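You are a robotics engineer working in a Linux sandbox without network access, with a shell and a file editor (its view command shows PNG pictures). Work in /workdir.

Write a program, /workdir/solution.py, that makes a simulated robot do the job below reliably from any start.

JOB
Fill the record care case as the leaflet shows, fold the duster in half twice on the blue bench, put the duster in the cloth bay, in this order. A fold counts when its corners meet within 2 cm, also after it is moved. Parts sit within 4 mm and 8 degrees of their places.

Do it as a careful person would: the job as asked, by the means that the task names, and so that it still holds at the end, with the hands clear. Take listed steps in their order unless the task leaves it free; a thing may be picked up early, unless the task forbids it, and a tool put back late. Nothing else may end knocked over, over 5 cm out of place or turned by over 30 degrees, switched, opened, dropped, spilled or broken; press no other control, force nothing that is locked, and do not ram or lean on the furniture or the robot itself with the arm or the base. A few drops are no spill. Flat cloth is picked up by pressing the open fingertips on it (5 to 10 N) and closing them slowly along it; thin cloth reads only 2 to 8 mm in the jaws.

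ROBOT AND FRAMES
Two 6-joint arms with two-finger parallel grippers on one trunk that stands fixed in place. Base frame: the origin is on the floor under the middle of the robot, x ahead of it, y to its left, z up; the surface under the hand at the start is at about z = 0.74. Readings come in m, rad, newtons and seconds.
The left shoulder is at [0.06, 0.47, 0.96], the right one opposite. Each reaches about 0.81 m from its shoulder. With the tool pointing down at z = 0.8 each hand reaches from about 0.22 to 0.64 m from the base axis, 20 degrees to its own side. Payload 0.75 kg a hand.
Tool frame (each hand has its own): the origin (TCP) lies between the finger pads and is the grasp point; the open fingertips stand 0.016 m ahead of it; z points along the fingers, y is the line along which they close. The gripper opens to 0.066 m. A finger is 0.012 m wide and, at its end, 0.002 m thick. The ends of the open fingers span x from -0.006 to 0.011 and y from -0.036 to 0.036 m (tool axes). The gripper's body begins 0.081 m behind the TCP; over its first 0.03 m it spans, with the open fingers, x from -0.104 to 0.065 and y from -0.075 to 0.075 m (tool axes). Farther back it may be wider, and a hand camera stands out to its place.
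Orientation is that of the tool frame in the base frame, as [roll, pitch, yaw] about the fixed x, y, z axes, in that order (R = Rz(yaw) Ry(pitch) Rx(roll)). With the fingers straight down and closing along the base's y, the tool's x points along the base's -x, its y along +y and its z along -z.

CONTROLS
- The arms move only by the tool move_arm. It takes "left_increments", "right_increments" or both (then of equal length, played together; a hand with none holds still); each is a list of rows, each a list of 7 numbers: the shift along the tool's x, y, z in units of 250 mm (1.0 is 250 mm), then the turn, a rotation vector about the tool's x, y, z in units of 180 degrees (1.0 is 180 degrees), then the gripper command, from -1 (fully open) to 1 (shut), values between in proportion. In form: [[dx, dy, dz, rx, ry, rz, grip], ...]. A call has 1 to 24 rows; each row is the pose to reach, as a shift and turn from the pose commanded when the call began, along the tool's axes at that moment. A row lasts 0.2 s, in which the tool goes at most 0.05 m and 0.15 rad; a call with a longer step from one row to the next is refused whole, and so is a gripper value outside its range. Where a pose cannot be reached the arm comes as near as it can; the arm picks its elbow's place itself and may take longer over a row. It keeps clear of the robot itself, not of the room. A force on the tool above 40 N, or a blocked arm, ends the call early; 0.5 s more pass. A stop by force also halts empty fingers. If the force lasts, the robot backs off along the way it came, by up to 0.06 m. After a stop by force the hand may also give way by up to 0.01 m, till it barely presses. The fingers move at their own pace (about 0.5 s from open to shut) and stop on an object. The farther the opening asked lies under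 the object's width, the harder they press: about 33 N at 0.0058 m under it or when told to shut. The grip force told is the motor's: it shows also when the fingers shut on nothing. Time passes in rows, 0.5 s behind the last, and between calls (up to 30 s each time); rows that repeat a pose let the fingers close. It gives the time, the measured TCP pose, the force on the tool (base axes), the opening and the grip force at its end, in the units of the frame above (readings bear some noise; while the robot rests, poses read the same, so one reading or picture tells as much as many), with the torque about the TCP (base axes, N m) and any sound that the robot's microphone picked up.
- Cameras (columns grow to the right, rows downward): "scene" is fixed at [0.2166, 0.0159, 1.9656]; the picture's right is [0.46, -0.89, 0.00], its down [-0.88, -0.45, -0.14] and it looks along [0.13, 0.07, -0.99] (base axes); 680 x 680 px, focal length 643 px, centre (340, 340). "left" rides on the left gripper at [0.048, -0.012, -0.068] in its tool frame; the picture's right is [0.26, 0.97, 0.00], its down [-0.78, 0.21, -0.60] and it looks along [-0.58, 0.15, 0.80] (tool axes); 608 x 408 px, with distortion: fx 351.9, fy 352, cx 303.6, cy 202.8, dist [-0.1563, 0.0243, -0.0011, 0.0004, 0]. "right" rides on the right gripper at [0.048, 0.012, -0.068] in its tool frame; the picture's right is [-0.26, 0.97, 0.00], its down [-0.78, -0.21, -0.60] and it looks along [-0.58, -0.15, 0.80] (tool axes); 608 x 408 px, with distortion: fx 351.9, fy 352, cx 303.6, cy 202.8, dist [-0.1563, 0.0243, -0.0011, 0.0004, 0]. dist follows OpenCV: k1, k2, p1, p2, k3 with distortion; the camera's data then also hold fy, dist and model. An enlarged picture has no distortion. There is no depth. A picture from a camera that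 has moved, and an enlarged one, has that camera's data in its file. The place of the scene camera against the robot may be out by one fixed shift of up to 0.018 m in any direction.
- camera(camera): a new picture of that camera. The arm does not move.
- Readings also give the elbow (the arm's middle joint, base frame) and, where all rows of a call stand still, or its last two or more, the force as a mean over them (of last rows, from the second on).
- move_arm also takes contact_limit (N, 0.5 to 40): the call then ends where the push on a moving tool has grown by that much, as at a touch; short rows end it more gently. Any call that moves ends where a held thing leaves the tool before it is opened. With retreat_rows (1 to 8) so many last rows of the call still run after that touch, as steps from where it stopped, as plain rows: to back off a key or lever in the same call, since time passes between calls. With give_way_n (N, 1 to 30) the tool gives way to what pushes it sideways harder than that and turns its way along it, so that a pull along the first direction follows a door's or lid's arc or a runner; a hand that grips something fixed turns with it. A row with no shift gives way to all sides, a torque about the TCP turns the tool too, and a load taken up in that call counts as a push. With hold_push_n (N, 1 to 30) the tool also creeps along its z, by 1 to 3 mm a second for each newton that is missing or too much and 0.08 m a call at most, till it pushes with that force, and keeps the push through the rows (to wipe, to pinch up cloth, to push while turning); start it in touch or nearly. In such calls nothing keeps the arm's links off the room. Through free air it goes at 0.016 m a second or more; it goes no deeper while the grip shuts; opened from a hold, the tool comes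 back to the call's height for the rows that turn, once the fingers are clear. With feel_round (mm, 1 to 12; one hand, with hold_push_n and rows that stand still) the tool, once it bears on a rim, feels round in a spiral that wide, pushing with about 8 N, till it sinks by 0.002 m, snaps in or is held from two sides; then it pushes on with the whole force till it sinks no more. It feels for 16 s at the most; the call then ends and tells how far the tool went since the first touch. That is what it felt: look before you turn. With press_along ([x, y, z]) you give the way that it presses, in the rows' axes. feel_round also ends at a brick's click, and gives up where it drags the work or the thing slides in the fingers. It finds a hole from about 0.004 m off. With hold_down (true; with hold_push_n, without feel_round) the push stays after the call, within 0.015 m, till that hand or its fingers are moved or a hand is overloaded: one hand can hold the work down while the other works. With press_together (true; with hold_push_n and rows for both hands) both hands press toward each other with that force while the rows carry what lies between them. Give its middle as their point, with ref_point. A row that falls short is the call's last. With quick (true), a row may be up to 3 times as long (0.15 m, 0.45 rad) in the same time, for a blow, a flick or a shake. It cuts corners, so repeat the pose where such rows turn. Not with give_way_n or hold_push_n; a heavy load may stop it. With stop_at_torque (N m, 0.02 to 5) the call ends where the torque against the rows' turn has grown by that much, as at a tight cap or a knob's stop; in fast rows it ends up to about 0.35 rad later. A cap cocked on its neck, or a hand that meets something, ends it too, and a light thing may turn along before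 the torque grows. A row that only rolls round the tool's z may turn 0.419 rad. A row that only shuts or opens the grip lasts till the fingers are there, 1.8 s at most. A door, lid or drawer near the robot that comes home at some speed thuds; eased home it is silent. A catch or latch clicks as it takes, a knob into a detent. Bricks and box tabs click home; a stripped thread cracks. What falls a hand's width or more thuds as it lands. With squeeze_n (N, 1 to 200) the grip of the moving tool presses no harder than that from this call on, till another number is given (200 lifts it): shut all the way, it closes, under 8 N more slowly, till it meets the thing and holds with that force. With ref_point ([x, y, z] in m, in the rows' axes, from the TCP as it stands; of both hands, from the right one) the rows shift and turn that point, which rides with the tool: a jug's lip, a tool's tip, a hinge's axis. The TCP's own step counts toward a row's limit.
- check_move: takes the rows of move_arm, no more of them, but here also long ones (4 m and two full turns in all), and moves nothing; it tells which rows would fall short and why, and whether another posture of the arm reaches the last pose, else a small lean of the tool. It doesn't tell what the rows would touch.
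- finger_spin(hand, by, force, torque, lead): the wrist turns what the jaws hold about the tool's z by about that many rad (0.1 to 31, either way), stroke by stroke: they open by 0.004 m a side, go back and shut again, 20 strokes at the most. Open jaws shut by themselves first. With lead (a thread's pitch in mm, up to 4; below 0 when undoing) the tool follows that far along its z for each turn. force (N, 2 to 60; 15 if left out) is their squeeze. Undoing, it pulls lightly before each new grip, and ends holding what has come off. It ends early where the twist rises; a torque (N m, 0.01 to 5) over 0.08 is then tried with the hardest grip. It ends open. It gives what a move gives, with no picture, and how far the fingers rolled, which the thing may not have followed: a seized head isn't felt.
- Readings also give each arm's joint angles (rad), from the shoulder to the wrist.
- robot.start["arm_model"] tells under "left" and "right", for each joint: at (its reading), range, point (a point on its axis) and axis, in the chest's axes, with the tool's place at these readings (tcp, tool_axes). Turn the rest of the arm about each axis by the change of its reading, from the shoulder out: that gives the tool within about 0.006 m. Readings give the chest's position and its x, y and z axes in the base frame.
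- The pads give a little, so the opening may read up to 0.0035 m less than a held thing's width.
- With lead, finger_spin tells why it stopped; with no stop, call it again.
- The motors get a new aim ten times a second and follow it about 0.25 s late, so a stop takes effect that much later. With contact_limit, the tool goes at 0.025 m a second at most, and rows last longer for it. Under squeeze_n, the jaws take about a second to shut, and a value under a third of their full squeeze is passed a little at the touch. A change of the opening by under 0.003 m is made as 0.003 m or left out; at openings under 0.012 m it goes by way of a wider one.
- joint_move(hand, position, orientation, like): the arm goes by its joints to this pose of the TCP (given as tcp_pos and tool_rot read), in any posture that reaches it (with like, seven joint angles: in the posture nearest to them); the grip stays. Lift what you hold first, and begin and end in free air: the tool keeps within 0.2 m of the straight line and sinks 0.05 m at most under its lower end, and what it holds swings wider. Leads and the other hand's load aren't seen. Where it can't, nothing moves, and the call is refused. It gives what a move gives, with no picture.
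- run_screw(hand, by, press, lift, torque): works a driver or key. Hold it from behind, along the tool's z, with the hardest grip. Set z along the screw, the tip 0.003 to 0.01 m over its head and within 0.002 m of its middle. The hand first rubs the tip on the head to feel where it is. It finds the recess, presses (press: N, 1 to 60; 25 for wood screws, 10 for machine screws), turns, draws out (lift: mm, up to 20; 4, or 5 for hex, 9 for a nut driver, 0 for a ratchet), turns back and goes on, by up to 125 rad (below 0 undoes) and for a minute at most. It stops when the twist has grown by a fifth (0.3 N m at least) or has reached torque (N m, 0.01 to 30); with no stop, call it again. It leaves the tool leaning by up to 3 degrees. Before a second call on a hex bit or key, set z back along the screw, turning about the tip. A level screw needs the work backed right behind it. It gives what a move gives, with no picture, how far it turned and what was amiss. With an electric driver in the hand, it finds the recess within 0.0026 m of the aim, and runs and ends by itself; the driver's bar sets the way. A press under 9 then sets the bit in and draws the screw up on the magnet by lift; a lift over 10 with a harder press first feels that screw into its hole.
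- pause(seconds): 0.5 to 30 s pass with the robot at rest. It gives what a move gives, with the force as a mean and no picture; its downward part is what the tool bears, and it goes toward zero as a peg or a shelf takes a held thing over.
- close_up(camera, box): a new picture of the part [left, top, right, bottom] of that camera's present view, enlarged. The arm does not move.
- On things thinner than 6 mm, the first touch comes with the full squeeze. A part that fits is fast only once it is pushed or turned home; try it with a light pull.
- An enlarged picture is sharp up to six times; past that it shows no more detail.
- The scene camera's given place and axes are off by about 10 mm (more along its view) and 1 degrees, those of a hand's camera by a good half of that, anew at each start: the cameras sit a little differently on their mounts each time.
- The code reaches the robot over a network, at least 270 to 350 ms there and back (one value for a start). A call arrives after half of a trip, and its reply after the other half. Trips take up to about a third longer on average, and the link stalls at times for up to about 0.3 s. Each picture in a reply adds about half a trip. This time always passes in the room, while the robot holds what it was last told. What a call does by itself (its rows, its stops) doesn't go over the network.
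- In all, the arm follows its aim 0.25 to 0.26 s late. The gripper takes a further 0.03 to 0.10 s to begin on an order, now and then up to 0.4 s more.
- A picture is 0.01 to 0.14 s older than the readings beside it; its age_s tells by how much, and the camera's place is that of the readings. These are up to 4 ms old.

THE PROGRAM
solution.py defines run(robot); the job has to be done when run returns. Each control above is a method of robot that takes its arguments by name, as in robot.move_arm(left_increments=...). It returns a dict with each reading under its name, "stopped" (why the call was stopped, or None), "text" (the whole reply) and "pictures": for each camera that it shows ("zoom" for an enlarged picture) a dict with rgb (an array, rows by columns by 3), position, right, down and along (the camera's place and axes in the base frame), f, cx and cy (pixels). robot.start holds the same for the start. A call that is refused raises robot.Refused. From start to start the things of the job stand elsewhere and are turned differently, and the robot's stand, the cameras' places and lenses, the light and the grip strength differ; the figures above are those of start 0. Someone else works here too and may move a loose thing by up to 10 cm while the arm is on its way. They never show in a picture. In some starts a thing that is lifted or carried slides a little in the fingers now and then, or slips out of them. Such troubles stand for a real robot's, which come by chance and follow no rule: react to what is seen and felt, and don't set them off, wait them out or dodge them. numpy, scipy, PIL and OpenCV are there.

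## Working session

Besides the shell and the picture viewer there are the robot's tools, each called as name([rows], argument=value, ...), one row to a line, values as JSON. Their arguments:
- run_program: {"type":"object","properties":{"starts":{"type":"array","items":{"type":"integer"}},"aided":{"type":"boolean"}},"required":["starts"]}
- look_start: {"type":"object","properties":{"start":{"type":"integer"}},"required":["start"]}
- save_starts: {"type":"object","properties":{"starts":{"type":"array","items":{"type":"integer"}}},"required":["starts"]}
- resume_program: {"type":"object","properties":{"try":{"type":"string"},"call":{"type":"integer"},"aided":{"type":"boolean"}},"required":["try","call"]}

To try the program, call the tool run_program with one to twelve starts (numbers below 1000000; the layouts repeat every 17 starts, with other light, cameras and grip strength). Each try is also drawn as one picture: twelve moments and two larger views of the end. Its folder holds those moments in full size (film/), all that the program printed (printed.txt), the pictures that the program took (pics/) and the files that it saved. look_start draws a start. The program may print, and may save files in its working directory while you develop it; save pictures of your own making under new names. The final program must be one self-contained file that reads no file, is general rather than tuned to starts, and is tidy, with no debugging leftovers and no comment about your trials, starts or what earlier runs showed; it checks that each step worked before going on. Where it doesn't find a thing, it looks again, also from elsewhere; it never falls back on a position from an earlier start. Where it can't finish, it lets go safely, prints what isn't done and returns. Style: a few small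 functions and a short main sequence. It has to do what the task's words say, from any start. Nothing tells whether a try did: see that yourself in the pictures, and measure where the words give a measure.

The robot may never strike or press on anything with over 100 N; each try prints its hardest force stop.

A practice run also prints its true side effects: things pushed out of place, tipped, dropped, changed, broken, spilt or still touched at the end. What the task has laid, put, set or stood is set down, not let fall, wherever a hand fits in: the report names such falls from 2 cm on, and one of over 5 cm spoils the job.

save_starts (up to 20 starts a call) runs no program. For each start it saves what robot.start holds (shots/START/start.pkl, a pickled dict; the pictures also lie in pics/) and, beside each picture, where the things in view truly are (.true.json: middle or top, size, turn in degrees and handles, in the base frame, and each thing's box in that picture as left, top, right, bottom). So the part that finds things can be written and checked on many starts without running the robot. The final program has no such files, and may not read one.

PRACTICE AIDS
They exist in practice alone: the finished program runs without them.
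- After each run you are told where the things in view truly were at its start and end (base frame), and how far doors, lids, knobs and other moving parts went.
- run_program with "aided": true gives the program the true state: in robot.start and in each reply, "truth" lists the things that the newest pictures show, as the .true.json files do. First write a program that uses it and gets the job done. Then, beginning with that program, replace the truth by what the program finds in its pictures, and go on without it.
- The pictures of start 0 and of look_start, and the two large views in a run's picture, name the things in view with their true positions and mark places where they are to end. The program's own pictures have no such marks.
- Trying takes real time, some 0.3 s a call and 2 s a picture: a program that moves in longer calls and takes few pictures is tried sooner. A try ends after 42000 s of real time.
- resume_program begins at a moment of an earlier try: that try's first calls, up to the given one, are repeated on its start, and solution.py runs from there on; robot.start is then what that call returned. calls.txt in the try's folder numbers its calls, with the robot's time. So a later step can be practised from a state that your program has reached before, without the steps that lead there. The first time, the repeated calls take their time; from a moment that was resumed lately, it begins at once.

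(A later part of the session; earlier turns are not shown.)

```bash
cd /workdir && cat src/25_parts.py src/30_arm.py
```

```text
# ---------------------------------------------------------------- the parts

PAINTS = {  # against the bench, in logarithms: red over green, blue over green, brightness
    "green": (-0.44, -0.75, -0.5), "lime": (0.06, -1.09, 0.3), "steel": (0.01, 0.0, -0.35), "bevel": (0.15, -0.15, 0.2),
    "satin": (0.15, -0.15, 0.46), "black": (0.16, -0.15, -0.75), "gold": (0.41, -1.2, -0.3), "bronze": (0.24, -0.8, -0.7),
    "white": (0.16, -0.19, 0.25), "red": (1.08, -0.2, -0.26), "velvet": (0.5, -0.13, -0.67), "wood": (0.47, -0.37, -0.42),
    "amber": (0.55, -0.45, -0.69), "yellow": (0.31, -0.89, -0.3), "orange": (0.76, -0.74, -0.43), "blue": (-0.31, 0.22, -0.17),
    "paper": (0.2, -0.27, 0.6),
}


class Part:
    """A rectangle of half size core, grown by a radius that changes with height.

    The profile runs from the foot to the top as (radius, height, paint up to there), in mm like core.
    The fingers hold it between the two heights of band; load is its weight in newtons.
    """

    def __init__(self, name, core, band, profile, load=0.3):
        self.name, self.core, self.band, self.load = name, np.array(core) / 1000, np.array(band) / 1000, load
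        steps = np.array([(0, 0)] + [p[:2] for p in profile]) / 1000
        self.radii, self.heights = steps[:, 0], steps[:, 1] + 1e-7 * np.arange(len(steps))
        self.height, self.round = self.heights[-1], not self.core.any()
        self.long = core[0] > core[1]
        self.middle = np.array([0, 0, self.height / 2])
        self.symmetry = 24 if self.round else 4 if core[0] == core[1] else 2
        self.width = 2 * (self.core[1] + self.radius(self.band[1] - 0.003))
        self.size = np.hypot(*self.core) + self.radii.max()
        rings, paints = [steps[0]], []
        for start, end, (_, _, paint) in zip(steps, steps[1:], profile):
            count = int(np.linalg.norm(end - start) / 0.003) + 1
            rings += list(np.linspace(start, end, count + 1)[1:])
            paints += [paint] * count
        turns = (np.arange(48 if self.round else 16) + 0.5) * np.pi / (24 if self.round else 8)
        slants = np.c_[np.cos(turns), np.sin(turns)]
        sides, across = outline(self.core, 0, 0.003)
        points, normals = np.vstack([sides, np.sign(slants) * self.core]), np.vstack([across, slants])
        order = np.argsort(np.arctan2(*(points + 0.001 * normals).T[::-1]))
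        points, normals = points[order], normals[order]
        self.mesh = np.array([lift(points + r * (normals if r >= 0 else points / self.core[1]), z) for r, z in rings])
        self.paints = np.array(paints)

    def sunk(self):
        """What shows of it in its pocket."""
        shown, first = copy(self), np.argmax(self.mesh[:, 0, 2] >= DEPTH)
        shown.mesh, shown.paints = self.mesh[first:], self.paints[first:]
        return shown

    def radius(self, z):
        return np.interp(z, self.heights, self.radii)

    def distance(self, points):
        """About how far points lie outside of it."""
        z = points[..., 2]
        radius = self.radius(np.clip(z, 0.001, self.height - 0.001))
        return np.maximum(outside(self.core, radius, points), np.maximum(-z, z - self.height))

    def unhidden(self, points, eye):
        rays = points[:, None] + unit(eye - points)[:, None] * np.geomspace(0.0012, 0.08, 14)[:, None]
        inside = (outside(self.core, self.radius(rays[..., 2]), rays) < -0.0003) & (rays[..., 2] < self.height - 0.0003)
        return ~(inside & (rays[..., 2] > 0)).any(1)

    def faces(self, eye):
        """For each face of the mesh, the area that it shows to the eye; below zero where it faces away."""
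        beside = np.roll(self.mesh, -1, 1)
        normals = np.cross(beside[1:] - self.mesh[:-1], self.mesh[1:] - beside[:-1]) / 2
        return (unit(eye - self.mesh[:-1]) * normals).sum(-1)

    def edges(self, eye):
        """Its outline and the borders between its paints, as far as the eye sees them."""
        mesh, front = self.mesh, self.faces(eye) > -1e-10
        level = (front[1:] != front[:-1]) | (front[1:] & (self.paints[1:] != self.paints[:-1])[:, None])
        upright = front != np.roll(front, 1, 1)
        start = np.vstack([mesh[1:-1][level], mesh[:-1][upright]])
        end = np.vstack([np.roll(mesh, -1, 1)[1:-1][level], mesh[1:][upright]])
        seen = self.unhidden((start + end) / 2, eye) & (np.linalg.norm(end - start, axis=1) > 0.0005)
        return (start + end)[seen] / 2, unit(end - start)[seen]

    def spots(self, eye, count):
        """Points spread evenly over what the eye sees of it, and their paints."""
        middles = ((self.mesh[:-1] + np.roll(self.mesh, -1, 1)[1:]) / 2).reshape(-1, 3)
        area = np.cumsum(np.maximum(self.faces(eye).ravel(), 0) * self.unhidden(middles, eye))
        chosen = np.searchsorted(area, (np.arange(count) + 0.5) / count * area[-1])
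        return middles[chosen], self.paints[chosen // self.mesh.shape[1]]

    def halo(self, eye):
        """Points that the eye sees just beside it."""
        turns, points = np.linspace(0, 2 * np.pi, 16, endpoint=False), self.mesh.reshape(-1, 3)
        aside = np.c_[np.cos(turns), np.sin(turns)] @ np.linalg.svd([eye - self.middle])[2][1:]
        return points[(points @ aside.T).argmax(0)] + 0.004 * aside

    def stances(self, upright):
        """The ways it can stand, or else lie or lean, on a level surface, with its middle over the origin."""
        tips = [(0, 0, 0)] if upright else [(tip, 0, 0) for tip in (np.pi / 2, 0.55, 1.1, 2, np.pi)] + [(0, 0.4, 0)] * self.long
        for tip in tips:
            T = pose(turn=tip) @ pose(-self.middle)
            T = raised(T, -apply(T, self.mesh)[..., 2].min())
            span = 2 * np.pi if abs(T[2, 2]) < 0.99 else 2 * np.pi / self.symmetry
            yield from (flat(0, 0, 0, yaw) @ T for yaw in np.arange(0, span, np.pi / 12))


PARTS = [  # in the order of the leaflet
    Part("bubble level", (0, 0), (13, 25), [
        (14, 0, "green"), (14, 25, "green"), (13, 26, "green"), (11, 26.1, "green"), (0, 26.2, "lime")]),
    Part("single adapter", (0, 0), (10.5, 20), [
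        (19, 0, "steel"), (19, 20.3, "steel"), (11, 27.6, "bevel"), (3.6, 27.6, "satin"), (0, 27.6, "black")]),
    Part("record weight", (0, 0), (29, 44), [
        (24.9, 0, "bronze"), (24.9, 20.4, "bronze"), (23.6, 21.6, "gold"), (11, 24.2, "gold"), (11, 35.3, "gold"),
        (13.2, 35.3, "gold"), (14, 36.1, "gold"), (14, 42.8, "gold"), (12.8, 44, "gold"), (0, 44, "gold")], load=4.6),
    Part("spare stylus pod", (13.5, 13.5), (13, 30), [
        (0.7, 0, "white"), (1.5, 0.8, "white"), (1.5, 19.8, "white"), (1.2, 20.6, "red"), (1.2, 30.9, "red"),
        (0.3, 31.8, "red"), (-13, 31.8, "red")]),
    Part("record brush", (42, 12), (13, 26), [
        (3.4, 0, "velvet"), (4.2, 0.8, "velvet"), (4.2, 5.5, "velvet"), (3, 7.5, "velvet"), (4, 10.3, "wood"),
        (4, 25.6, "wood"), (2.9, 28.5, "wood"), (0, 29.6, "wood"), (-11.5, 29.6, "wood")]),
    Part("stylus fluid bottle", (0, 0), (18, 36), [
        (12, 0, "amber"), (12, 15.4, "amber"), (12, 34, "yellow"), (12, 36.1, "amber"), (7.9, 44.8, "amber"),
        (7.9, 61.1, "black"), (7.1, 61.9, "black"), (0, 61.9, "black")]),
    Part("stylus brush", (0, 0), (13, 30), [
        (9, 0, "orange"), (9, 29.6, "orange"), (6, 35.6, "orange"), (5, 35.6, "orange"), (5, 41.7, "black"),
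        (4.3, 42.4, "black"), (0, 42.4, "black")]),
    Part("wash bottle", (0, 0), (42, 65), [
        (17, 0, "blue"), (17, 18.7, "blue"), (17, 55.7, "white"), (17, 65.3, "blue"), (9.5, 74.5, "blue"),
        (8.5, 79.4, "blue"), (9.6, 79.4, "white"), (9.6, 94.8, "white"), (8.6, 95.8, "white"), (0, 95.8, "white")]),
]


def resemblance(view, part, T, shifts=np.zeros((1, 3))):
    """How well the view shows the part's paints, and others beside them, for each shift of T."""
    eye = apply(inv(T), view.T[:3, 3])
    spots, paints = part.spots(eye, 80)
    pixels = view.project(apply(T, np.vstack([spots, part.halo(eye)])) + shifts[:, None])
    tints, seen = view.tints(pixels), view.shows(pixels)
    own = likeness(tints[:, :80], np.array([PAINTS[paint] for paint in paints])) * seen[:, :80]
    beside = np.max([likeness(tints[:, 80:], PAINTS[paint]) for paint in set(part.paints) - {"steel", "black"}], axis=0)
    return own.sum(1) / np.maximum(seen[:, :80].sum(1), 40) - 0.5 * beside.mean(1)


def likeness(tints, paint):
    spread = (0.1, 0.18, 0.45) + np.abs(paint) * (0.14, 0.14, 0)
    return 1 / (1 + (((tints - paint) / spread) ** 2).sum(-1) ** 2)


def support(case, point):
    """Height of what a part would stand on at this point."""
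    local = apply(inv(case), point)
    if outside(CASE, 0, local) > 0:
        return BENCH
    return BENCH + (FLOOR if max(within(shape, local) for shape in (BAY, *POCKETS.values())) > 0 else FOAM)


def search_part(view, part, case, free, upright):
    """Poses at which the view resembles the part, on the free bench or in the case, the best first."""
    cell, found = 0.004, []
    xs, ys = case[0, 3] + np.arange(-0.25, 0.5, cell), case[1, 3] + np.arange(-0.5, 0.6, cell)
    points = lift(grid(xs, ys), BENCH + part.height / 2)
    pixels = view.project(points).reshape(len(xs), len(ys), 2)
    tints = view.tints(pixels)
    paint = np.max([likeness(tints, PAINTS[paint]) for paint in set(part.paints) - {"steel", "black", "white"}], axis=0)
    paint, blur = paint * view.shows(pixels), part.width / cell / 3
    peaks = (cv2.GaussianBlur(paint, (0, 0), blur) - cv2.GaussianBlur(paint, (0, 0), 3 * blur)).ravel() * free(points)
    shifts = lift(grid(*[np.arange(-1, 1.01, 0.125) * (0.012 + part.height / 4)] * 2), 0)
    for _ in range(8 if upright else 4):
        point = points[peaks.argmax()]
        peaks[np.linalg.norm(points - point, axis=1) < 0.03] = -1
        for stance in part.stances(upright):
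            T = flat(point[0], point[1], support(case, point)) @ stance
            scores = resemblance(view, part, T, shifts) * free(point + shifts)
            found.append((scores.max(), pose(shifts[scores.argmax()]) @ T))
    return [T for score, T in sorted(found, key=lambda pair: -pair[0])[:6] if score > 0.25]


def fit_part(view, part, T, shift, tilt=1e-5, rise=1e-5):
    """Refine a part's pose, known to within shift, tilt and rise; also gives how sure that match is."""
    span = shift * view.focal[0] / np.linalg.norm(apply(T, part.middle) - view.T[:3, 3])
    spread = np.array([shift, shift, rise, tilt, tilt, 0.2])
    level = pose(apply(T, part.middle))
    posed = inv(level) @ T

    def edges(eye):
        points, tangents = part.edges(apply(inv(posed), eye))
        return apply(posed, points), tangents @ posed[:3, :3].T

    if part.round and abs(T[2, 2]) > 0.7:
        spread[5] = 1e-5
    level, share, _ = align(view, edges, level, spread, np.geomspace(np.clip(1.5 * span, 4, 40), 2, 7))
    return level @ posed, share + resemblance(view, part, level @ posed)[0]

# ---------------------------------------------------------------- the arms

UPPER, FORE, HAND, CRANK = np.hypot(0.05955, 0.3), 0.3, 0.1997, np.arctan2(0.05955, 0.3)
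OPEN = 0.066
SAFE = BENCH + 0.16
MOUNTS = {"left": pose((0.0476, -0.0125, -0.0677), (-0.5435, -0.4178, 1.2642)),
          "right": pose((0.0475, 0.0125, -0.0668), (-0.4484, -0.5820, 1.7592))}
GIVE = np.array([0, 3.7, 3, 6, 10, 0]) / 1000  # of the joints, in rad for a newton metre
ERROR_SIGMA = np.repeat([0.015, 0.05, 0.02, 0.02, 0.004, 0.007], 3)


def forward(q):
    """Tool pose from the shoulder for six joint angles."""
    upper = pose(turn=(0, 0, q[0])) @ pose(turn=(0, q[1] + CRANK, 0)) @ pose((0, 0, UPPER), (0, q[2] - CRANK, 0))
    return upper @ pose((0, 0, FORE), (0, 0, q[3])) @ pose(turn=(0, q[4], 0)) @ pose((0, 0, HAND), (0, 0, q[5]))


def backward(T):
    """Joint angles for a tool pose from the shoulder; the elbow stays a little bent where it is out of reach."""
    wrist = T[:3, 3] - HAND * T[:3, 2]
    bend = np.arccos(np.clip((wrist @ wrist - UPPER ** 2 - FORE ** 2) / (2 * UPPER * FORE), -1, 0.96))
    waist = np.arctan2(wrist[1], wrist[0])
    lean = np.arctan2(np.hypot(*wrist[:2]), wrist[2]) - np.arctan2(FORE * np.sin(bend), UPPER + FORE * np.cos(bend))
    M = (pose(turn=(0, 0, waist)) @ pose(turn=(0, lean + bend, 0))).T @ T
    return np.array([waist, lean - CRANK, bend + CRANK, np.arctan2(M[1, 2], M[0, 2]),
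                     np.arccos(np.clip(M[2, 2], -1, 1)), np.arctan2(M[2, 1], -M[2, 0])])


def moments(q, load):
    """Torque on the shoulder from the arm and its load, and on the elbow and the wrist from the load alone."""
    elbow = UPPER * np.sin(q[1] + CRANK)
    wrist, reach = elbow + FORE * np.sin(q[1] + q[2]), np.hypot(*forward(q)[:2, 3])
    return np.array([0, 8 * elbow + 7.9 * wrist + (3.4 + load) * reach, load * (reach - elbow), 0, load * (reach - wrist), 0])


def friction_lead(q, direction, load):
    """How far the joints' aim has to lie from q to hold them there (direction 0) or to move them on (+-1)."""
    torque = moments(q, load)
    band = (3, 12.5, 7.5, 1.5, 4.5, 2.5) + torque * (0, 1.2, 0.5, 0, 2, 0)
    return band * direction / 1000 - GIVE * torque - (0, 0, 0.005, 0, 0, 0)


def sweep(start, end, pace=1.0):
    """A path on which all joints turn evenly."""
    count = int(np.abs((end - start) / (0.07, 0.1, 0.13, 0.12, 0.12, 0.12)).max() / pace) + 1
    return [start + (end - start) * (k + 1) / count for k in range(count)]


def finger_corners(opening, side):
    """Corners of the wedge that holds one finger, in the tool frame."""
    tip = grid((-0.006, 0.011), (0, 0.003), (0.016,))
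    root = grid((-0.031, 0.035), (0, 0.032), (-0.052,))
    return (np.vstack([tip, root]) + (0, opening / 2, 0)) * (1, side, 1)


class Arm:
    """One arm, moved and read in the room frame."""

    def __init__(self, robot, side):
        self.robot, self.side = robot, side
        self.shoulder = pose(np.add(robot.start["arm_model"][side]["point"][1], robot.start["chest position"]))
        self.errors = np.zeros(18)  # joint offsets, then shift and turn of the arm's foot and of its camera
        self.trim = np.zeros(6)  # what the joints need on top of their lead, as learnt at the present spot
        self.bench = None  # the bench's colour in its camera
        self.grip, self.load = OPEN, 0.0
        self.read(robot.start)
        self.aim = self.told

    def read(self, reply):
        turn = Rotation.from_euler("xyz", reply[self.side + "_tool_rot"]).as_rotvec()
        self.told = pose(reply[self.side + "_tcp_pos"], turn)
        self.opening = reply[self.side + "_opening"]
        self.force = np.array(reply[self.side + "_force"])

    @property
    def q(self):
        return backward(inv(self.shoulder) @ self.told)

    @property
    def T(self):
        return self.place(self.q)

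    @property
    def foot(self):
        """The shoulder's place in the room frame."""
        return self.shoulder @ pose(self.errors[6:9], self.errors[9:12])

    def place(self, q):
        return self.foot @ forward(q + self.errors[:6])

    def joints(self, T):
        return backward(inv(self.foot) @ T) - self.errors[:6]

    def reaches(self, T):
        q = self.joints(T)
        return abs(q[0]) < 1.5 and -0.6 < q[1] < 1.19 and 0.55 < q[2] < 2.65 and abs(q[3]) < 1.7 and 0.3 < q[4] < 2.1 and abs(q[5]) < 2.9

    def eye(self, told):
        """True pose of the hand camera from the pose told with a picture."""
        mount = MOUNTS[self.side]
        q = backward(inv(self.shoulder) @ told @ inv(mount))
        return self.place(q) @ pose(self.errors[12:15], self.errors[15:]) @ mount

    def look(self):
        view = View(self.robot.camera(camera=self.side)["pictures"][self.side])
        self.told = view.told @ inv(MOUNTS[self.side])
        view.T, view.bench = self.eye(view.told), view.bench if self.bench is None else self.bench
        for side in (-1, 1):
            corners = finger_corners(self.opening, side)
            share = np.linspace(0, 1, 8)[:, None, None, None]
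            points = (corners[:4, None] * (1 - share) + corners[None, 4:] * share).reshape(-1, 3)
            pixels = view.project(apply(self.T, points)).astype(np.int32)
            cv2.fillConvexPoly(view.hidden, cv2.convexHull(pixels), 1)
        return view

    def jump(self, T):
        """Go through free air by the robot's own planning, which also sets the aim anew."""
        self.aim = self.shoulder @ forward(self.joints(T))
        angles = Rotation.from_matrix(self.aim[:3, :3]).as_euler("xyz")
        check([self], self.robot.joint_move(hand=self.side, position=self.aim[:3, 3].tolist(), orientation=angles.tolist()))

    def row(self, aim):
        return [*(twist(inv(self.aim) @ aim) / np.repeat([0.25, np.pi], 3)).tolist(), float(1 - 2 * self.grip / OPEN)]

    def lead(self, q, direction):
        return q + friction_lead(q, direction, self.load) + self.trim

    def leads(self, path, rest):
        """Joint aims that lead each joint along a path against its friction; at rest the lead is taken off."""
        steps = np.diff([self.q] + path, axis=0)
        steps += 0.3 * (path[-1] - self.q) * (len(path) < 9)
        aims = [self.lead(q, np.clip(step / 0.0008, -1, 1)) for q, step in zip(path, steps)]
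        return aims + [aims[-1]] * 2 + [self.lead(path[-1], 0)] if rest else aims

    def follow(self, path, rest=True):
        play({self: self.leads(path, rest)})

    def line(self, start, goal, step):
        gap = twist(inv(start) @ goal)
        count = int(max(np.linalg.norm(gap[:3]) / step, np.linalg.norm(gap[3:]) / 0.11)) + 1
        return [self.joints(blend(start, goal, (k + 1) / count)) for k in range(count)]

    def move(self, *goals, step=0.03, rest=True):
        """Go straight from pose to pose."""
        self.follow([q for leg in zip((self.T, *goals), goals) for q in self.line(*leg, step)], rest)

    def lower(self, start, goal, step=0.002):
        """Come from start to goal in one steady move, as small corrections stick and jump; gives what it is off."""
        self.follow(self.line(self.T, start, 0.008) + self.line(start, goal, step))
        return (self.T - goal)[:3, 3]

    def settle(self, start, goal, tolerance, tries=3):
        """Come down like that through free air, learning the joints' friction, till it ends near enough."""
        for _ in range(tries):
            off = self.lower(start, goal, 0.003)
            self.trim = self.trim + np.clip(0.6 * (self.joints(goal) - self.q), -0.006, 0.006)
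            if np.linalg.norm(off * (1, 1, 0.6)) < tolerance:
                return

    def swing(self, goal):
        """Go to a pose high above the bench by turning all joints evenly."""
        self.follow(sweep(self.q, self.joints(goal)))

    def stay(self, grips, **options):
        """Keep the aim while the jaws go through these openings."""
        self.grip = grips[-1]
        rows = [[0.0] * 6 + [float(1 - 2 * grip / OPEN)] for grip in grips]
        check([self], self.robot.move_arm(**{self.side + "_increments": rows}, **options))

    def parking(self, aside=0.24):
        out = np.sign(self.shoulder[1, 3])
        return tool(self.shoulder[:3, 3] + (0.2, aside * out, 0.04), 0.6 * out)


def check(arms, reply):
    """Take the readings of a call. One that ended early leaves the arms resting where they got to."""
    for arm in arms:
        arm.read(reply)
    if reply["stopped"] or "out of reach" in reply["text"]:
        for arm in arms:
            arm.aim = arm.shoulder @ forward(arm.lead(arm.q, 0))
        raise Retry(reply["stopped"] or "out of reach")


def play(aims):
    """Play each arm's list of joint aims as rows, all in step."""
    rows = {arm: [arm.aim] for arm in aims}
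    for angles in zip(*aims.values()):
        legs = {arm: (rows[arm][-1], arm.shoulder @ forward(q)) for arm, q in zip(aims, angles)}
        steps = np.array([twist(inv(start) @ end) for start, end in legs.values()]).reshape(-1, 2, 3)
        count = int((np.linalg.norm(steps, axis=-1) / (0.047, 0.14)).max()) + 1
        for arm, leg in legs.items():
            rows[arm] += [blend(*leg, (k + 1) / count) for k in range(count)]
    for first in range(1, max(map(len, rows.values()), default=0), 24):
        batch = {arm: poses[first:first + 24] for arm, poses in rows.items()}
        check(batch, arm.robot.move_arm(**{arm.side + "_increments": [arm.row(T) for T in batch[arm]] for arm in batch}))
        for arm in batch:
            arm.aim = batch[arm][-1]


def viewpoints(arm, case, count):
    """Poses from which the hand camera sees the case, as unlike in their joint angles as can be."""
    mount, options = MOUNTS[arm.side][:3, 3], []
    middle, sight = apply(case, (0, -0.07, FOAM)), unit(np.array([-0.42, mount[1], 0.9]))
    for yaw, tilt, roll in product(np.radians(np.arange(-120, 121, 10)), np.arange(-0.45, 0.7, 0.18), (-0.35, 0, 0.35)):
        turned = tool((0, 0, 0), yaw, tilt) @ pose(turn=roll * sight)
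        for distance in np.arange(0.22, 0.8, 0.06):
            T = pose(middle - apply(turned, mount + distance * sight)) @ turned
            if 0.25 < T[0, 3] < middle[0] + 0.1 and SAFE < T[2, 3] < SAFE + 0.2 and arm.reaches(T) and arm.joints(T)[4] < 1.9:
                options.append((distance + 0.1 * abs(tilt + 0.2), T))
    if len(options) < count:
        raise Unfinished("the %s hand has no view of the case" % arm.side)
    options.sort(key=lambda option: option[0])
    poses = [T for cost, T in options if cost < options[0][0] + 0.18]
    angles, chosen = np.array([arm.joints(T) for T in poses]) * (2, 3, 2, 1.5, 1.5, 0.6), [0]
    while len(chosen) < count:
        chosen.append(np.linalg.norm(angles[:, None] - angles[chosen], axis=-1).min(1).argmax())
    order = [chosen.pop(0)]
    while chosen:
        order.append(chosen.pop(np.linalg.norm(angles[chosen] - angles[order[-1]], axis=1).argmin()))
    return [poses[k] for k in order]


def solve_errors(arm, case, sightings):
    """Set the arm's errors to those that best explain how its camera saw the case."""
    def misfit(errors):
        arm.errors = errors
        gaps = [root @ twist(inv(arm.eye(told) @ seen) @ case) for told, seen, root in sightings]
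        return np.r_[np.ravel(gaps), errors / ERROR_SIGMA]

    arm.errors = least_squares(misfit, arm.errors, loss="soft_l1", f_scale=3, x_scale=ERROR_SIGMA, max_nfev=12).x


def sight_case(view, guess):
    """The case as the camera sees it, with the weight of that sighting; None if it is not found."""
    seen, share, information = fit_case(view, guess)
    if share < 0.7:
        return None
    spread = np.linalg.inv(information + np.eye(6)) + np.diag(np.repeat([1.5e-4, 4e-4], 3) ** 2)
    return view.told, inv(view.T) @ seen, np.linalg.cholesky(np.linalg.inv(spread)).T


def calibrate(arm, case, count=8):
    """Find the arm's errors from pictures of the case."""
    views, sightings = [], []
    for T in viewpoints(arm, case, count):
        with suppress(Retry):
            arm.swing(T)
        views.append(arm.look())
        guess = case if len(sightings) > 2 else match_case(views[-1], case[:2, 3], 0.09, heading(case) + np.arange(-0.2, 0.21, 0.05))
        sightings += filter(None, [sight_case(views[-1], guess)])
        if sightings:
            solve_errors(arm, case, sightings)
    for view in views:
        view.T = arm.eye(view.told)
    sightings = list(filter(None, [sight_case(view, case) for view in views]))
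    if len(sightings) < 5:
        raise Unfinished("the %s hand's camera did not find the case" % arm.side)
    solve_errors(arm, case, sightings)
    arm.bench = np.median([view.bench for view in views], axis=0)
    arm.swing(arm.parking())
    arm.jump(arm.parking())
```

```bash
cd /workdir && cat src/35_scene.py src/40_plan.py
```

```text
# ---------------------------------------------------------------- what stands where

SURE, LIKELY = 1.1, 0.85  # least match for a part to count as seen: anywhere, and where it is expected
UPRIGHT = np.cos(np.radians(8))


def hide(view, points, hidden=1):
    """Mark what lies in and just round these points' outline as not seen, or as seen."""
    pixels = np.clip(view.project(points.reshape(-1, 3)), -3000, 3000).astype(np.int32)
    hull = cv2.convexHull(pixels)
    cv2.fillConvexPoly(view.hidden, hull, hidden)
    cv2.polylines(view.hidden, [hull], True, hidden, 5 if hidden else 13)


def without(view, places):
    """A copy of the view in which these parts are blanked out."""
    other = copy(view)
    other.hidden = view.hidden.copy()
    for part, T in places.items():
        hide(other, apply(T, part.mesh))
    return other


def blue_map(view, xs, ys):
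    """Where the view shows the bare bench, on a grid."""
    pixels = view.project(lift(grid(xs, ys), BENCH)).reshape(len(xs), len(ys), 2)
    return ((np.abs(view.tints(pixels)) < (0.08, 0.08, 0.4)).all(-1) & view.shows(pixels)).astype(np.uint8)


def bench_edge(view, case):
    """How far ahead of the robot the bench begins."""
    xs = np.arange(0.1, 0.5, 0.002)
    blue = cv2.morphologyEx(blue_map(view, xs, case[1, 3] + np.arange(-0.2, 0.7, 0.004)), cv2.MORPH_OPEN, np.ones((7, 5)))
    return np.quantile(xs[blue.argmax(0)][blue.any(0)], 0.7)


class Scene:
    """The case, the parts and the leaflet, as the fixed camera shows them once it is levelled on the case."""

    def __init__(self, robot):
        self.robot, self.places, self.duster = robot, {}, None
        self.failed = []  # grasps that have come to nothing
        self.whole = View(robot.camera(camera="scene")["pictures"]["scene"])
        guess = match_case(self.whole, (0.45, -0.1), 0.45, np.radians(np.arange(-180, 180, 4)))
        view = self.zoom(guess[:3, 3], 0.23)
        seen, share, _ = fit_case(view, guess, sigma=(0.02, 0.02, 0.02, 0.02, 0.02, 0.1))
        if share < 0.6:
            raise Unfinished("the case was not found")
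        self.case = flat(seen[0, 3], seen[1, 3], BENCH, heading(seen))
        self.whole.T = self.case @ inv(seen) @ view.T
        self.edge = bench_edge(self.whole, self.case)

    def zoom(self, point, half):
        """An enlarged picture of what lies within half of a point."""
        size = np.array(self.whole.rgb.shape[1::-1])
        reach = min(half * self.whole.focal[0] / np.linalg.norm(point - self.whole.T[:3, 3]), size.min() / 2 - 2)
        middle = np.clip(self.whole.project(np.asarray(point)), reach, size - reach)
        box = np.r_[middle - reach, middle + reach].round().astype(int).tolist()
        view = View(self.robot.close_up(camera="scene", box=box)["pictures"]["zoom"])
        view.T = self.whole.T
        return view

    def pocket(self, part):
        return self.case @ flat(*POCKETS[part.name][0], FLOOR, np.pi / 2)

    def seated(self, part):
        if part not in self.places:
            return False
        off = inv(self.pocket(part)) @ self.places[part]
        return np.linalg.norm(off[:3, 3]) < 0.0035 and off[2, 2] > UPRIGHT and (part.round or np.cos(part.symmetry * heading(off)) > 0.85)

    def astray(self, part):
        """Whether it has toppled, or rests on the foam or on a wall of the case."""
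        T = inv(self.case) @ self.places[part]
        free = max(outside(CASE, 0, T[:3, 3]), within(BAY, T[:3, 3])) > part.width / 2 - 0.003
        return not self.seated(part) and not (free and T[2, 2] > UPRIGHT)

    def find_case(self, view):
        """Follow the case if it has been moved, with the parts in it."""
        planar, before = (0.01, 0.01, 1e-5, 1e-5, 1e-5, 0.05), self.case
        case, share, _ = fit_case(without(view, self.places), before, planar, (6, 4, 2.5, 1.5))
        if share < 0.6:
            guess = match_case(view, before[:2, 3], 0.16, heading(before) + np.radians(np.arange(-60, 61, 3)))
            case, share, _ = fit_case(view, guess, planar)
        if share < 0.4:
            raise Unfinished("the case was not found")
        self.case = case
        for part, T in self.places.items():
            if support(before, T[:3, 3]) > BENCH:
                self.places[part] = case @ inv(before) @ T

    def find_leaflet(self, view):
        """The outline of the leaflet on the bench: the largest patch of paper beyond the case."""
        cell, self.leaflet = 0.004, None
        xs, ys = np.arange(0.3, 1.0, cell), self.case[1, 3] + np.arange(-0.6, 0.6, cell)
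        points = lift(grid(xs, ys), BENCH)
        pixels = view.project(points).reshape(len(xs), len(ys), 2)
        tints = view.tints(pixels)
        paper = (tints[..., 2] > 0.25) & (np.abs(tints[..., :2] - (0.2, -0.25)) < (0.1, 0.15)).all(-1) & view.shows(pixels)
        paper &= (outside(CASE, 0.04, apply(inv(self.case), points)) > 0).reshape(paper.shape)
        paper = cv2.morphologyEx(paper.astype(np.uint8), cv2.MORPH_CLOSE, np.ones((3, 3)))
        cv2.drawContours(paper, cv2.findContours(paper, cv2.RETR_EXTERNAL, cv2.CHAIN_APPROX_NONE)[0], -1, 1, -1)
        paper = cv2.morphologyEx(paper, cv2.MORPH_OPEN, cv2.getStructuringElement(cv2.MORPH_ELLIPSE, (13, 13)))
        patches = cv2.findContours(paper, cv2.RETR_EXTERNAL, cv2.CHAIN_APPROX_NONE)[0]
        if patches:
            self.leaflet = ConvexHull(max(patches, key=cv2.contourArea)[:, 0, ::-1] * cell + (xs[0], ys[0])).equations

    def find_bare(self, view):
        """Spots with nothing but blue bench round them."""
        cell = 0.004
        xs, ys = np.arange(0.2, 0.75, cell), self.case[1, 3] + np.arange(-0.5, 0.5, cell)
        blue = cv2.erode(blue_map(view, xs, ys), np.ones((21, 21)), borderValue=0)
        self.bare = lift(grid(xs[::6], ys[::6]), BENCH)[blue[::6, ::6].ravel() > 0]

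    def off_leaflet(self, points):
        return np.ones(len(points)) if self.leaflet is None else (lift(points[:, :2], 1) @ self.leaflet.T).max(1)

    def unblocked(self, view, part, T):
        """The view without the other parts that stand nearer to its camera than this one does at T."""
        def far(place):
            return np.linalg.norm((place - view.T)[:2, 3])

        return without(view, {other: place for other, place in self.places.items() if other is not part and far(place) < far(T)})

    def find_part(self, view, part):
        """Its pose, looked for where it was, then upright elsewhere, then toppled; None if it is not seen."""
        others = {other: T for other, T in self.places.items() if other is not part}

        def free(points):
            gaps = [np.linalg.norm(points[:, :2] - apply(T, other.middle)[:2], axis=1) - 0.015 for other, T in others.items()]
            return np.min(gaps + [self.off_leaflet(points)], axis=0) > 0

        def fit(T, tilt=1e-5):
            sunk = T[2, 2] > 0.9 and within(TRAY, apply(inv(self.case), T[:3, 3])) > 0 and T[2, 3] < BENCH + FOAM - 0.003
            return fit_part(self.unblocked(view, part, T), part.sunk() if sunk else part, T, 0.001 if sunk else 0.006, tilt)

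        if self.seated(part) and fit(self.places[part])[1] > LIKELY:
            return self.places[part]
        fits = [fit(self.places[part])] if part in self.places else []
        for upright, tilt in ((True, 1e-5), (False, 0.15)):
            if not any(match > SURE for _, match in fits):
                fits += [fit(T, tilt) for T in search_part(view, part, self.case, free, upright)]
        T, match = max(fits, key=lambda pair: pair[1], default=(None, 0))
        expected = part in self.places and np.linalg.norm((T - self.places[part])[:3, 3]) < 0.008
        return T if match > (LIKELY if expected else SURE) else None

    def find_parts(self, view, parts):
        """Note where these parts are; gives those that the view does not show."""
        missing = []
        for part in parts:
            T = self.find_part(view, part)
            if T is None:
                missing.append(part)
            else:
                self.places[part] = T
        return missing

    def clearance(self, points, ignore=()):
        """The least distance from these points to the case's walls, the leaflet and the parts."""
        local = apply(inv(self.case), points)
        walls = np.max([outside(CASE, 0, local), within(TRAY, local), within(BAY, local), local[:, 2] - RIM], axis=0)
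        gaps = [walls.min(), (self.off_leaflet(points) + 0.3 * local[:, 2]).min() - 0.008]
        return min(gaps + [part.distance(apply(inv(T), points)).min() for part, T in self.places.items() if part not in ignore])


# ---------------------------------------------------------------- planning a move

EASE = 0.003  # how far each finger opens to let go
PAD = np.array([0.0025, 0, 0.016])  # between the fingertips
BODY = np.vstack([  # the undersides of the rail, the motor and the camera, in the tool frame
    grid(np.linspace(-0.03, 0.034, 7), np.linspace(-0.075, 0.075, 15), [-0.065]),
    grid(np.linspace(-0.105, -0.04, 7), np.linspace(-0.075, 0.075, 15), [-0.081]),
    grid([-0.105, 0.065], np.linspace(-0.075, 0.075, 15), [-0.081, -0.11]),
    grid([0.045, 0.056, 0.067], np.linspace(-0.025, 0.025, 5), [-0.066])])


@cache
def hand_points(opening):
    """Points all over the gripper, in the tool frame."""
    points = [BODY]
    for share in np.linspace(0, 1, 11) ** 1.3:
        half = np.array([0.0085 + 0.0215 * share, 0.0015 + 0.0125 * share])
        ring = np.vstack([outline(half, 0, 0.007)[0], grid((-1, 1), (-1, 1)) * half]) + (PAD[0], opening / 2 + half[1])
        points += [lift(ring * (1, side), PAD[2] - 0.061 * share) for side in (-1, 1)]
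    return np.vstack(points)


def hand_room(scene, T, opening, part):
    """How far the gripper at T stays from everything but this part."""
    points = apply(T, hand_points(round(opening, 3)))
    return min(scene.clearance(points, [part]), points[:len(BODY), 2].min() - BENCH - FLOOR)


def crowding(room):
    return np.inf if room < 0.0015 else 60 * max(0.009 - room, 0) + 2 * max(0.03 - room, 0)


def strain(arm, T):
    """How awkward it is for the arm to work at T and above it."""
    if not (arm.reaches(T) and arm.reaches(raised(T, 0.05))):
        return np.inf
    q = arm.joints(T)
    return 0.1 * q[3] ** 2 + 0.02 * q[5] ** 2 + max(0.95 - q[2], 0) + max(0.7 - q[2], 0) + max(0.6 - q[4], 0)


def effort(arm, T, part):
    """How hard it is for the shoulder to lift the part at T."""
    torque = moments(arm.joints(T) + arm.errors[:6], part.load)[1]
    return np.inf if torque > 11.2 else max(torque - 10.2, 0)


Grasp = namedtuple("Grasp", "cost arm T opening held")  # held: the part in the tool frame once the jaws are shut
Move = namedtuple("Move", "cost part grasp goal put")  # put: the step that takes it to its goal


def lying(place):
    return place[2, 2] < 0.7


def grasp_pose(part, place, yaw, tilt, along, low):
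    """Tool pose with the fingertips no nearer than low to the part's foot, and clear of what it lies on."""
    touch = part.width / 2 - 0.007 if lying(place) else min(0.008, (part.band[1] - low) / 2)
    height = low + touch * np.cos(tilt) + 0.0085 * abs(np.sin(tilt))
    return place @ tool((along, 0, height), yaw, tilt) @ pose((0, 0, touch) - PAD)


def grasps(scene, arms, part, direct, lifting=True):
    """The ways to take a part where it is, the best first. As they shut, the jaws turn it by the skew.

    The tilt counts from the part's own axis, so that one which lies is taken from its top end if that can be done.
    """
    place, found = scene.places[part], []
    alongs = (0, -0.014, 0.014, -0.027, 0.027) if part.long else (0,)
    skews = (0,) if part.round else (0, -0.15, 0.15) if direct else (0, -0.15, 0.15, -0.3, 0.3, -0.45, 0.45)
    gaps = (0.009, 0.0055, EASE) if scene.astray(part) else (0.009, 0.0055)
    tilts = np.arange(0, 0.5 if direct else 2.4 if lying(place) else 0.92, 0.06)
    low = part.band[0] if direct or part.band[0] > 0.015 or scene.astray(part) else part.band[0] - 0.005
    for arm, turn, along, skew, sign in product(arms, range(part.symmetry), alongs, skews, (1, -1)[:1 + lying(place)]):
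        yaw, known = 2 * np.pi * turn / part.symmetry, len(found)
        for tilt in sign * tilts:
            T = grasp_pose(part, place, yaw + skew, tilt, along, low)
            if T[2, 2] > -0.55 or abs(T[2, 1]) > 0.25 or len(found) >= known + 6:
                continue
            cost = strain(arm, T) + abs(tilt) + 1.2 * abs(skew) + 10 * abs(along) + (effort(arm, T, part) if lifting else 0)
            cost += 0.3 * sum(np.linalg.norm(twist(inv(T) @ other) / np.repeat([0.015, 0.4], 3)) < 1 for other in scene.failed)
            for gap in gaps if cost < np.inf else ():
                opening = min(part.width / np.cos(skew) + 0.035 * abs(np.tan(skew)) + 2 * gap, OPEN)
                room = hand_room(scene, T, opening, part)
                if room > min(gap / 2, 0.003):
                    held = inv(grasp_pose(part, place, yaw, tilt, along, low)) @ place
                    found.append(Grasp(cost + crowding(room) + 40 * (0.009 - gap) + 2 * abs(T[2, 1]), arm, T, opening, held))
    return sorted(found, key=lambda grasp: grasp.cost)


def best_move(scene, part, options, goals, limit, put):
    """The best grasp and pose to set the part down at, below a limit of cost; goals are pairs of cost and pose."""
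    best = Move(limit, part, None, None, put)
    for grasp, (cost, goal) in product(options[:40], goals):
        cost += grasp.cost
        if cost < best.cost and np.linalg.norm(goal[:2, 3] - grasp.arm.foot[:2, 3]) < 0.76:
            T = goal @ inv(grasp.held)
            cost += strain(grasp.arm, T) + effort(grasp.arm, T, part)
            cost += crowding(hand_room(scene, T, part.width + 2 * EASE, part)) if cost < best.cost else 0
            best = Move(cost, part, grasp, goal, put) if cost < best.cost else best
    return best


def best_drag(scene, arms, part):
    """The best way to slide a part that is too heavy to lift where it stands toward the arm."""
    place, best = scene.places[part], Move(-0.008, part, None, None, drag)
    body = apply(place, part.mesh[:, ::3].reshape(-1, 3))
    for grasp, angle in product(grasps(scene, arms, part, False, False)[:24], np.arange(-1.2, 1.21, 0.15)):
        inward = np.r_[grasp.arm.foot[:2, 3] - place[:2, 3], 0]
        awkward = 0.005 * grasp.cost + 0.02 * max(1 - grasp.arm.joints(grasp.T)[2], 0)
        for length in np.arange(0.01, 0.2, 0.01):
            shift = pose(apply(flat(0, 0, 0, angle), length * unit(inward)))
            room = min(hand_room(scene, shift @ grasp.T, part.width + 2 * EASE, part), scene.clearance(apply(shift, body), [part]) - 0.004)
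            if room < 0.006 or not grasp.arm.reaches(shift @ grasp.T):
                break
            awkward = max(awkward, 0.012 - room)
            cost = awkward + 0.05 * length + max(np.linalg.norm(inward - shift[:3, 3]), 0.56) - np.linalg.norm(inward)
            best = Move(cost, part, grasp, shift @ place, drag) if cost < best.cost else best
    return best


def turned(place, count):
    return [place @ flat(0, 0, 0, 2 * np.pi * k / count) for k in range(count)]


def resting_places(scene, arms, part):
    """Free places in the bay and on the bench, cheapest where the arm next to the pockets can take the part well.

    One that lies can also be laid down again, with its top toward that arm.
    """
    shoulder = min((arm.foot[:3, 3] for arm in arms), key=lambda s: np.linalg.norm(s - scene.pocket(part)[:3, 3]))
    bay = apply(scene.case, lift(grid(*[np.linspace(-0.054, 0.054, 5)] * 2) + BAY[0], FLOOR))
    place, goals = scene.places[part], []
    in_bay = within(BAY, apply(inv(scene.case), place[:3, 3])) > 0 and not scene.astray(part)
    for spot in scene.bare if in_bay else np.vstack([bay, scene.bare]):
        room = scene.clearance(spot[None] + (0, 0, 0.005), [part]) - part.size
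        far, way = (np.linalg.norm((spot - point)[:2]) for point in (shoulder, place[:3, 3]))
        if room > 0.012 and way > 0.04 and 0.33 < far < 0.65:
            cost = 8 * max(0.05 - room, 0) + 6 * max(far - 0.54, 0) + way + 0.3 * (spot[2] > BENCH)
            goals += [(cost, T) for T in turned(pose(spot), 18)]
            if lying(place) and room > 0.09:
                stance = pose(spot, (0, 0, bearing(spot - shoulder) - np.pi / 2))
                goals += [(cost + 3 + abs(yaw), stance @ flat(0, 0, 0, yaw) @ next(part.stances(False))) for yaw in (0, -0.5, 0.5)]
    return sorted(goals, key=lambda goal: goal[0])


def in_the_way(scene, arms, part):
    """The loose part that stands most in the way: of the best grasp on this one, or else in the bay."""
    alone = copy(scene)
    alone.places = {other: T for other, T in scene.places.items() if other is part or scene.seated(other)}
    options, others = grasps(alone, arms, part, False, False), set(scene.places) - set(alone.places)
    if not (options and others):
        raise Unfinished("the %s is out of reach" % part.name)
    needed = apply(scene.case, [(*BAY[0], RIM)]) if grasps(scene, arms, part, False) else apply(options[0].T, hand_points(OPEN))
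    return min(others, key=lambda other: other.distance(apply(inv(scene.places[other]), needed)).min())


def plan_move(scene, arms, part):
    """The next move: the part to its pocket, else to a better place, else one that is in its way to another place."""
    pockets = [(0, T) for T in turned(scene.pocket(part), part.symmetry)]
    direct = best_move(scene, part, grasps(scene, arms, part, True), pockets, np.inf, insert)
    for _ in range(3):
        if direct.cost < 1.0:
            return direct
        moves = [best_drag(scene, arms, part)] if part.load > 2 and support(scene.case, scene.places[part][:3, 3]) == BENCH else []
        moves += [best_move(scene, part, grasps(scene, arms, part, False), resting_places(scene, arms, part), direct.cost - 0.5, set_down), direct]
        for move in moves:
            if move.grasp:
                return move
        part = in_the_way(scene, arms, part)
    raise Unfinished("there is no room for the hand at the %s" % part.name)
```

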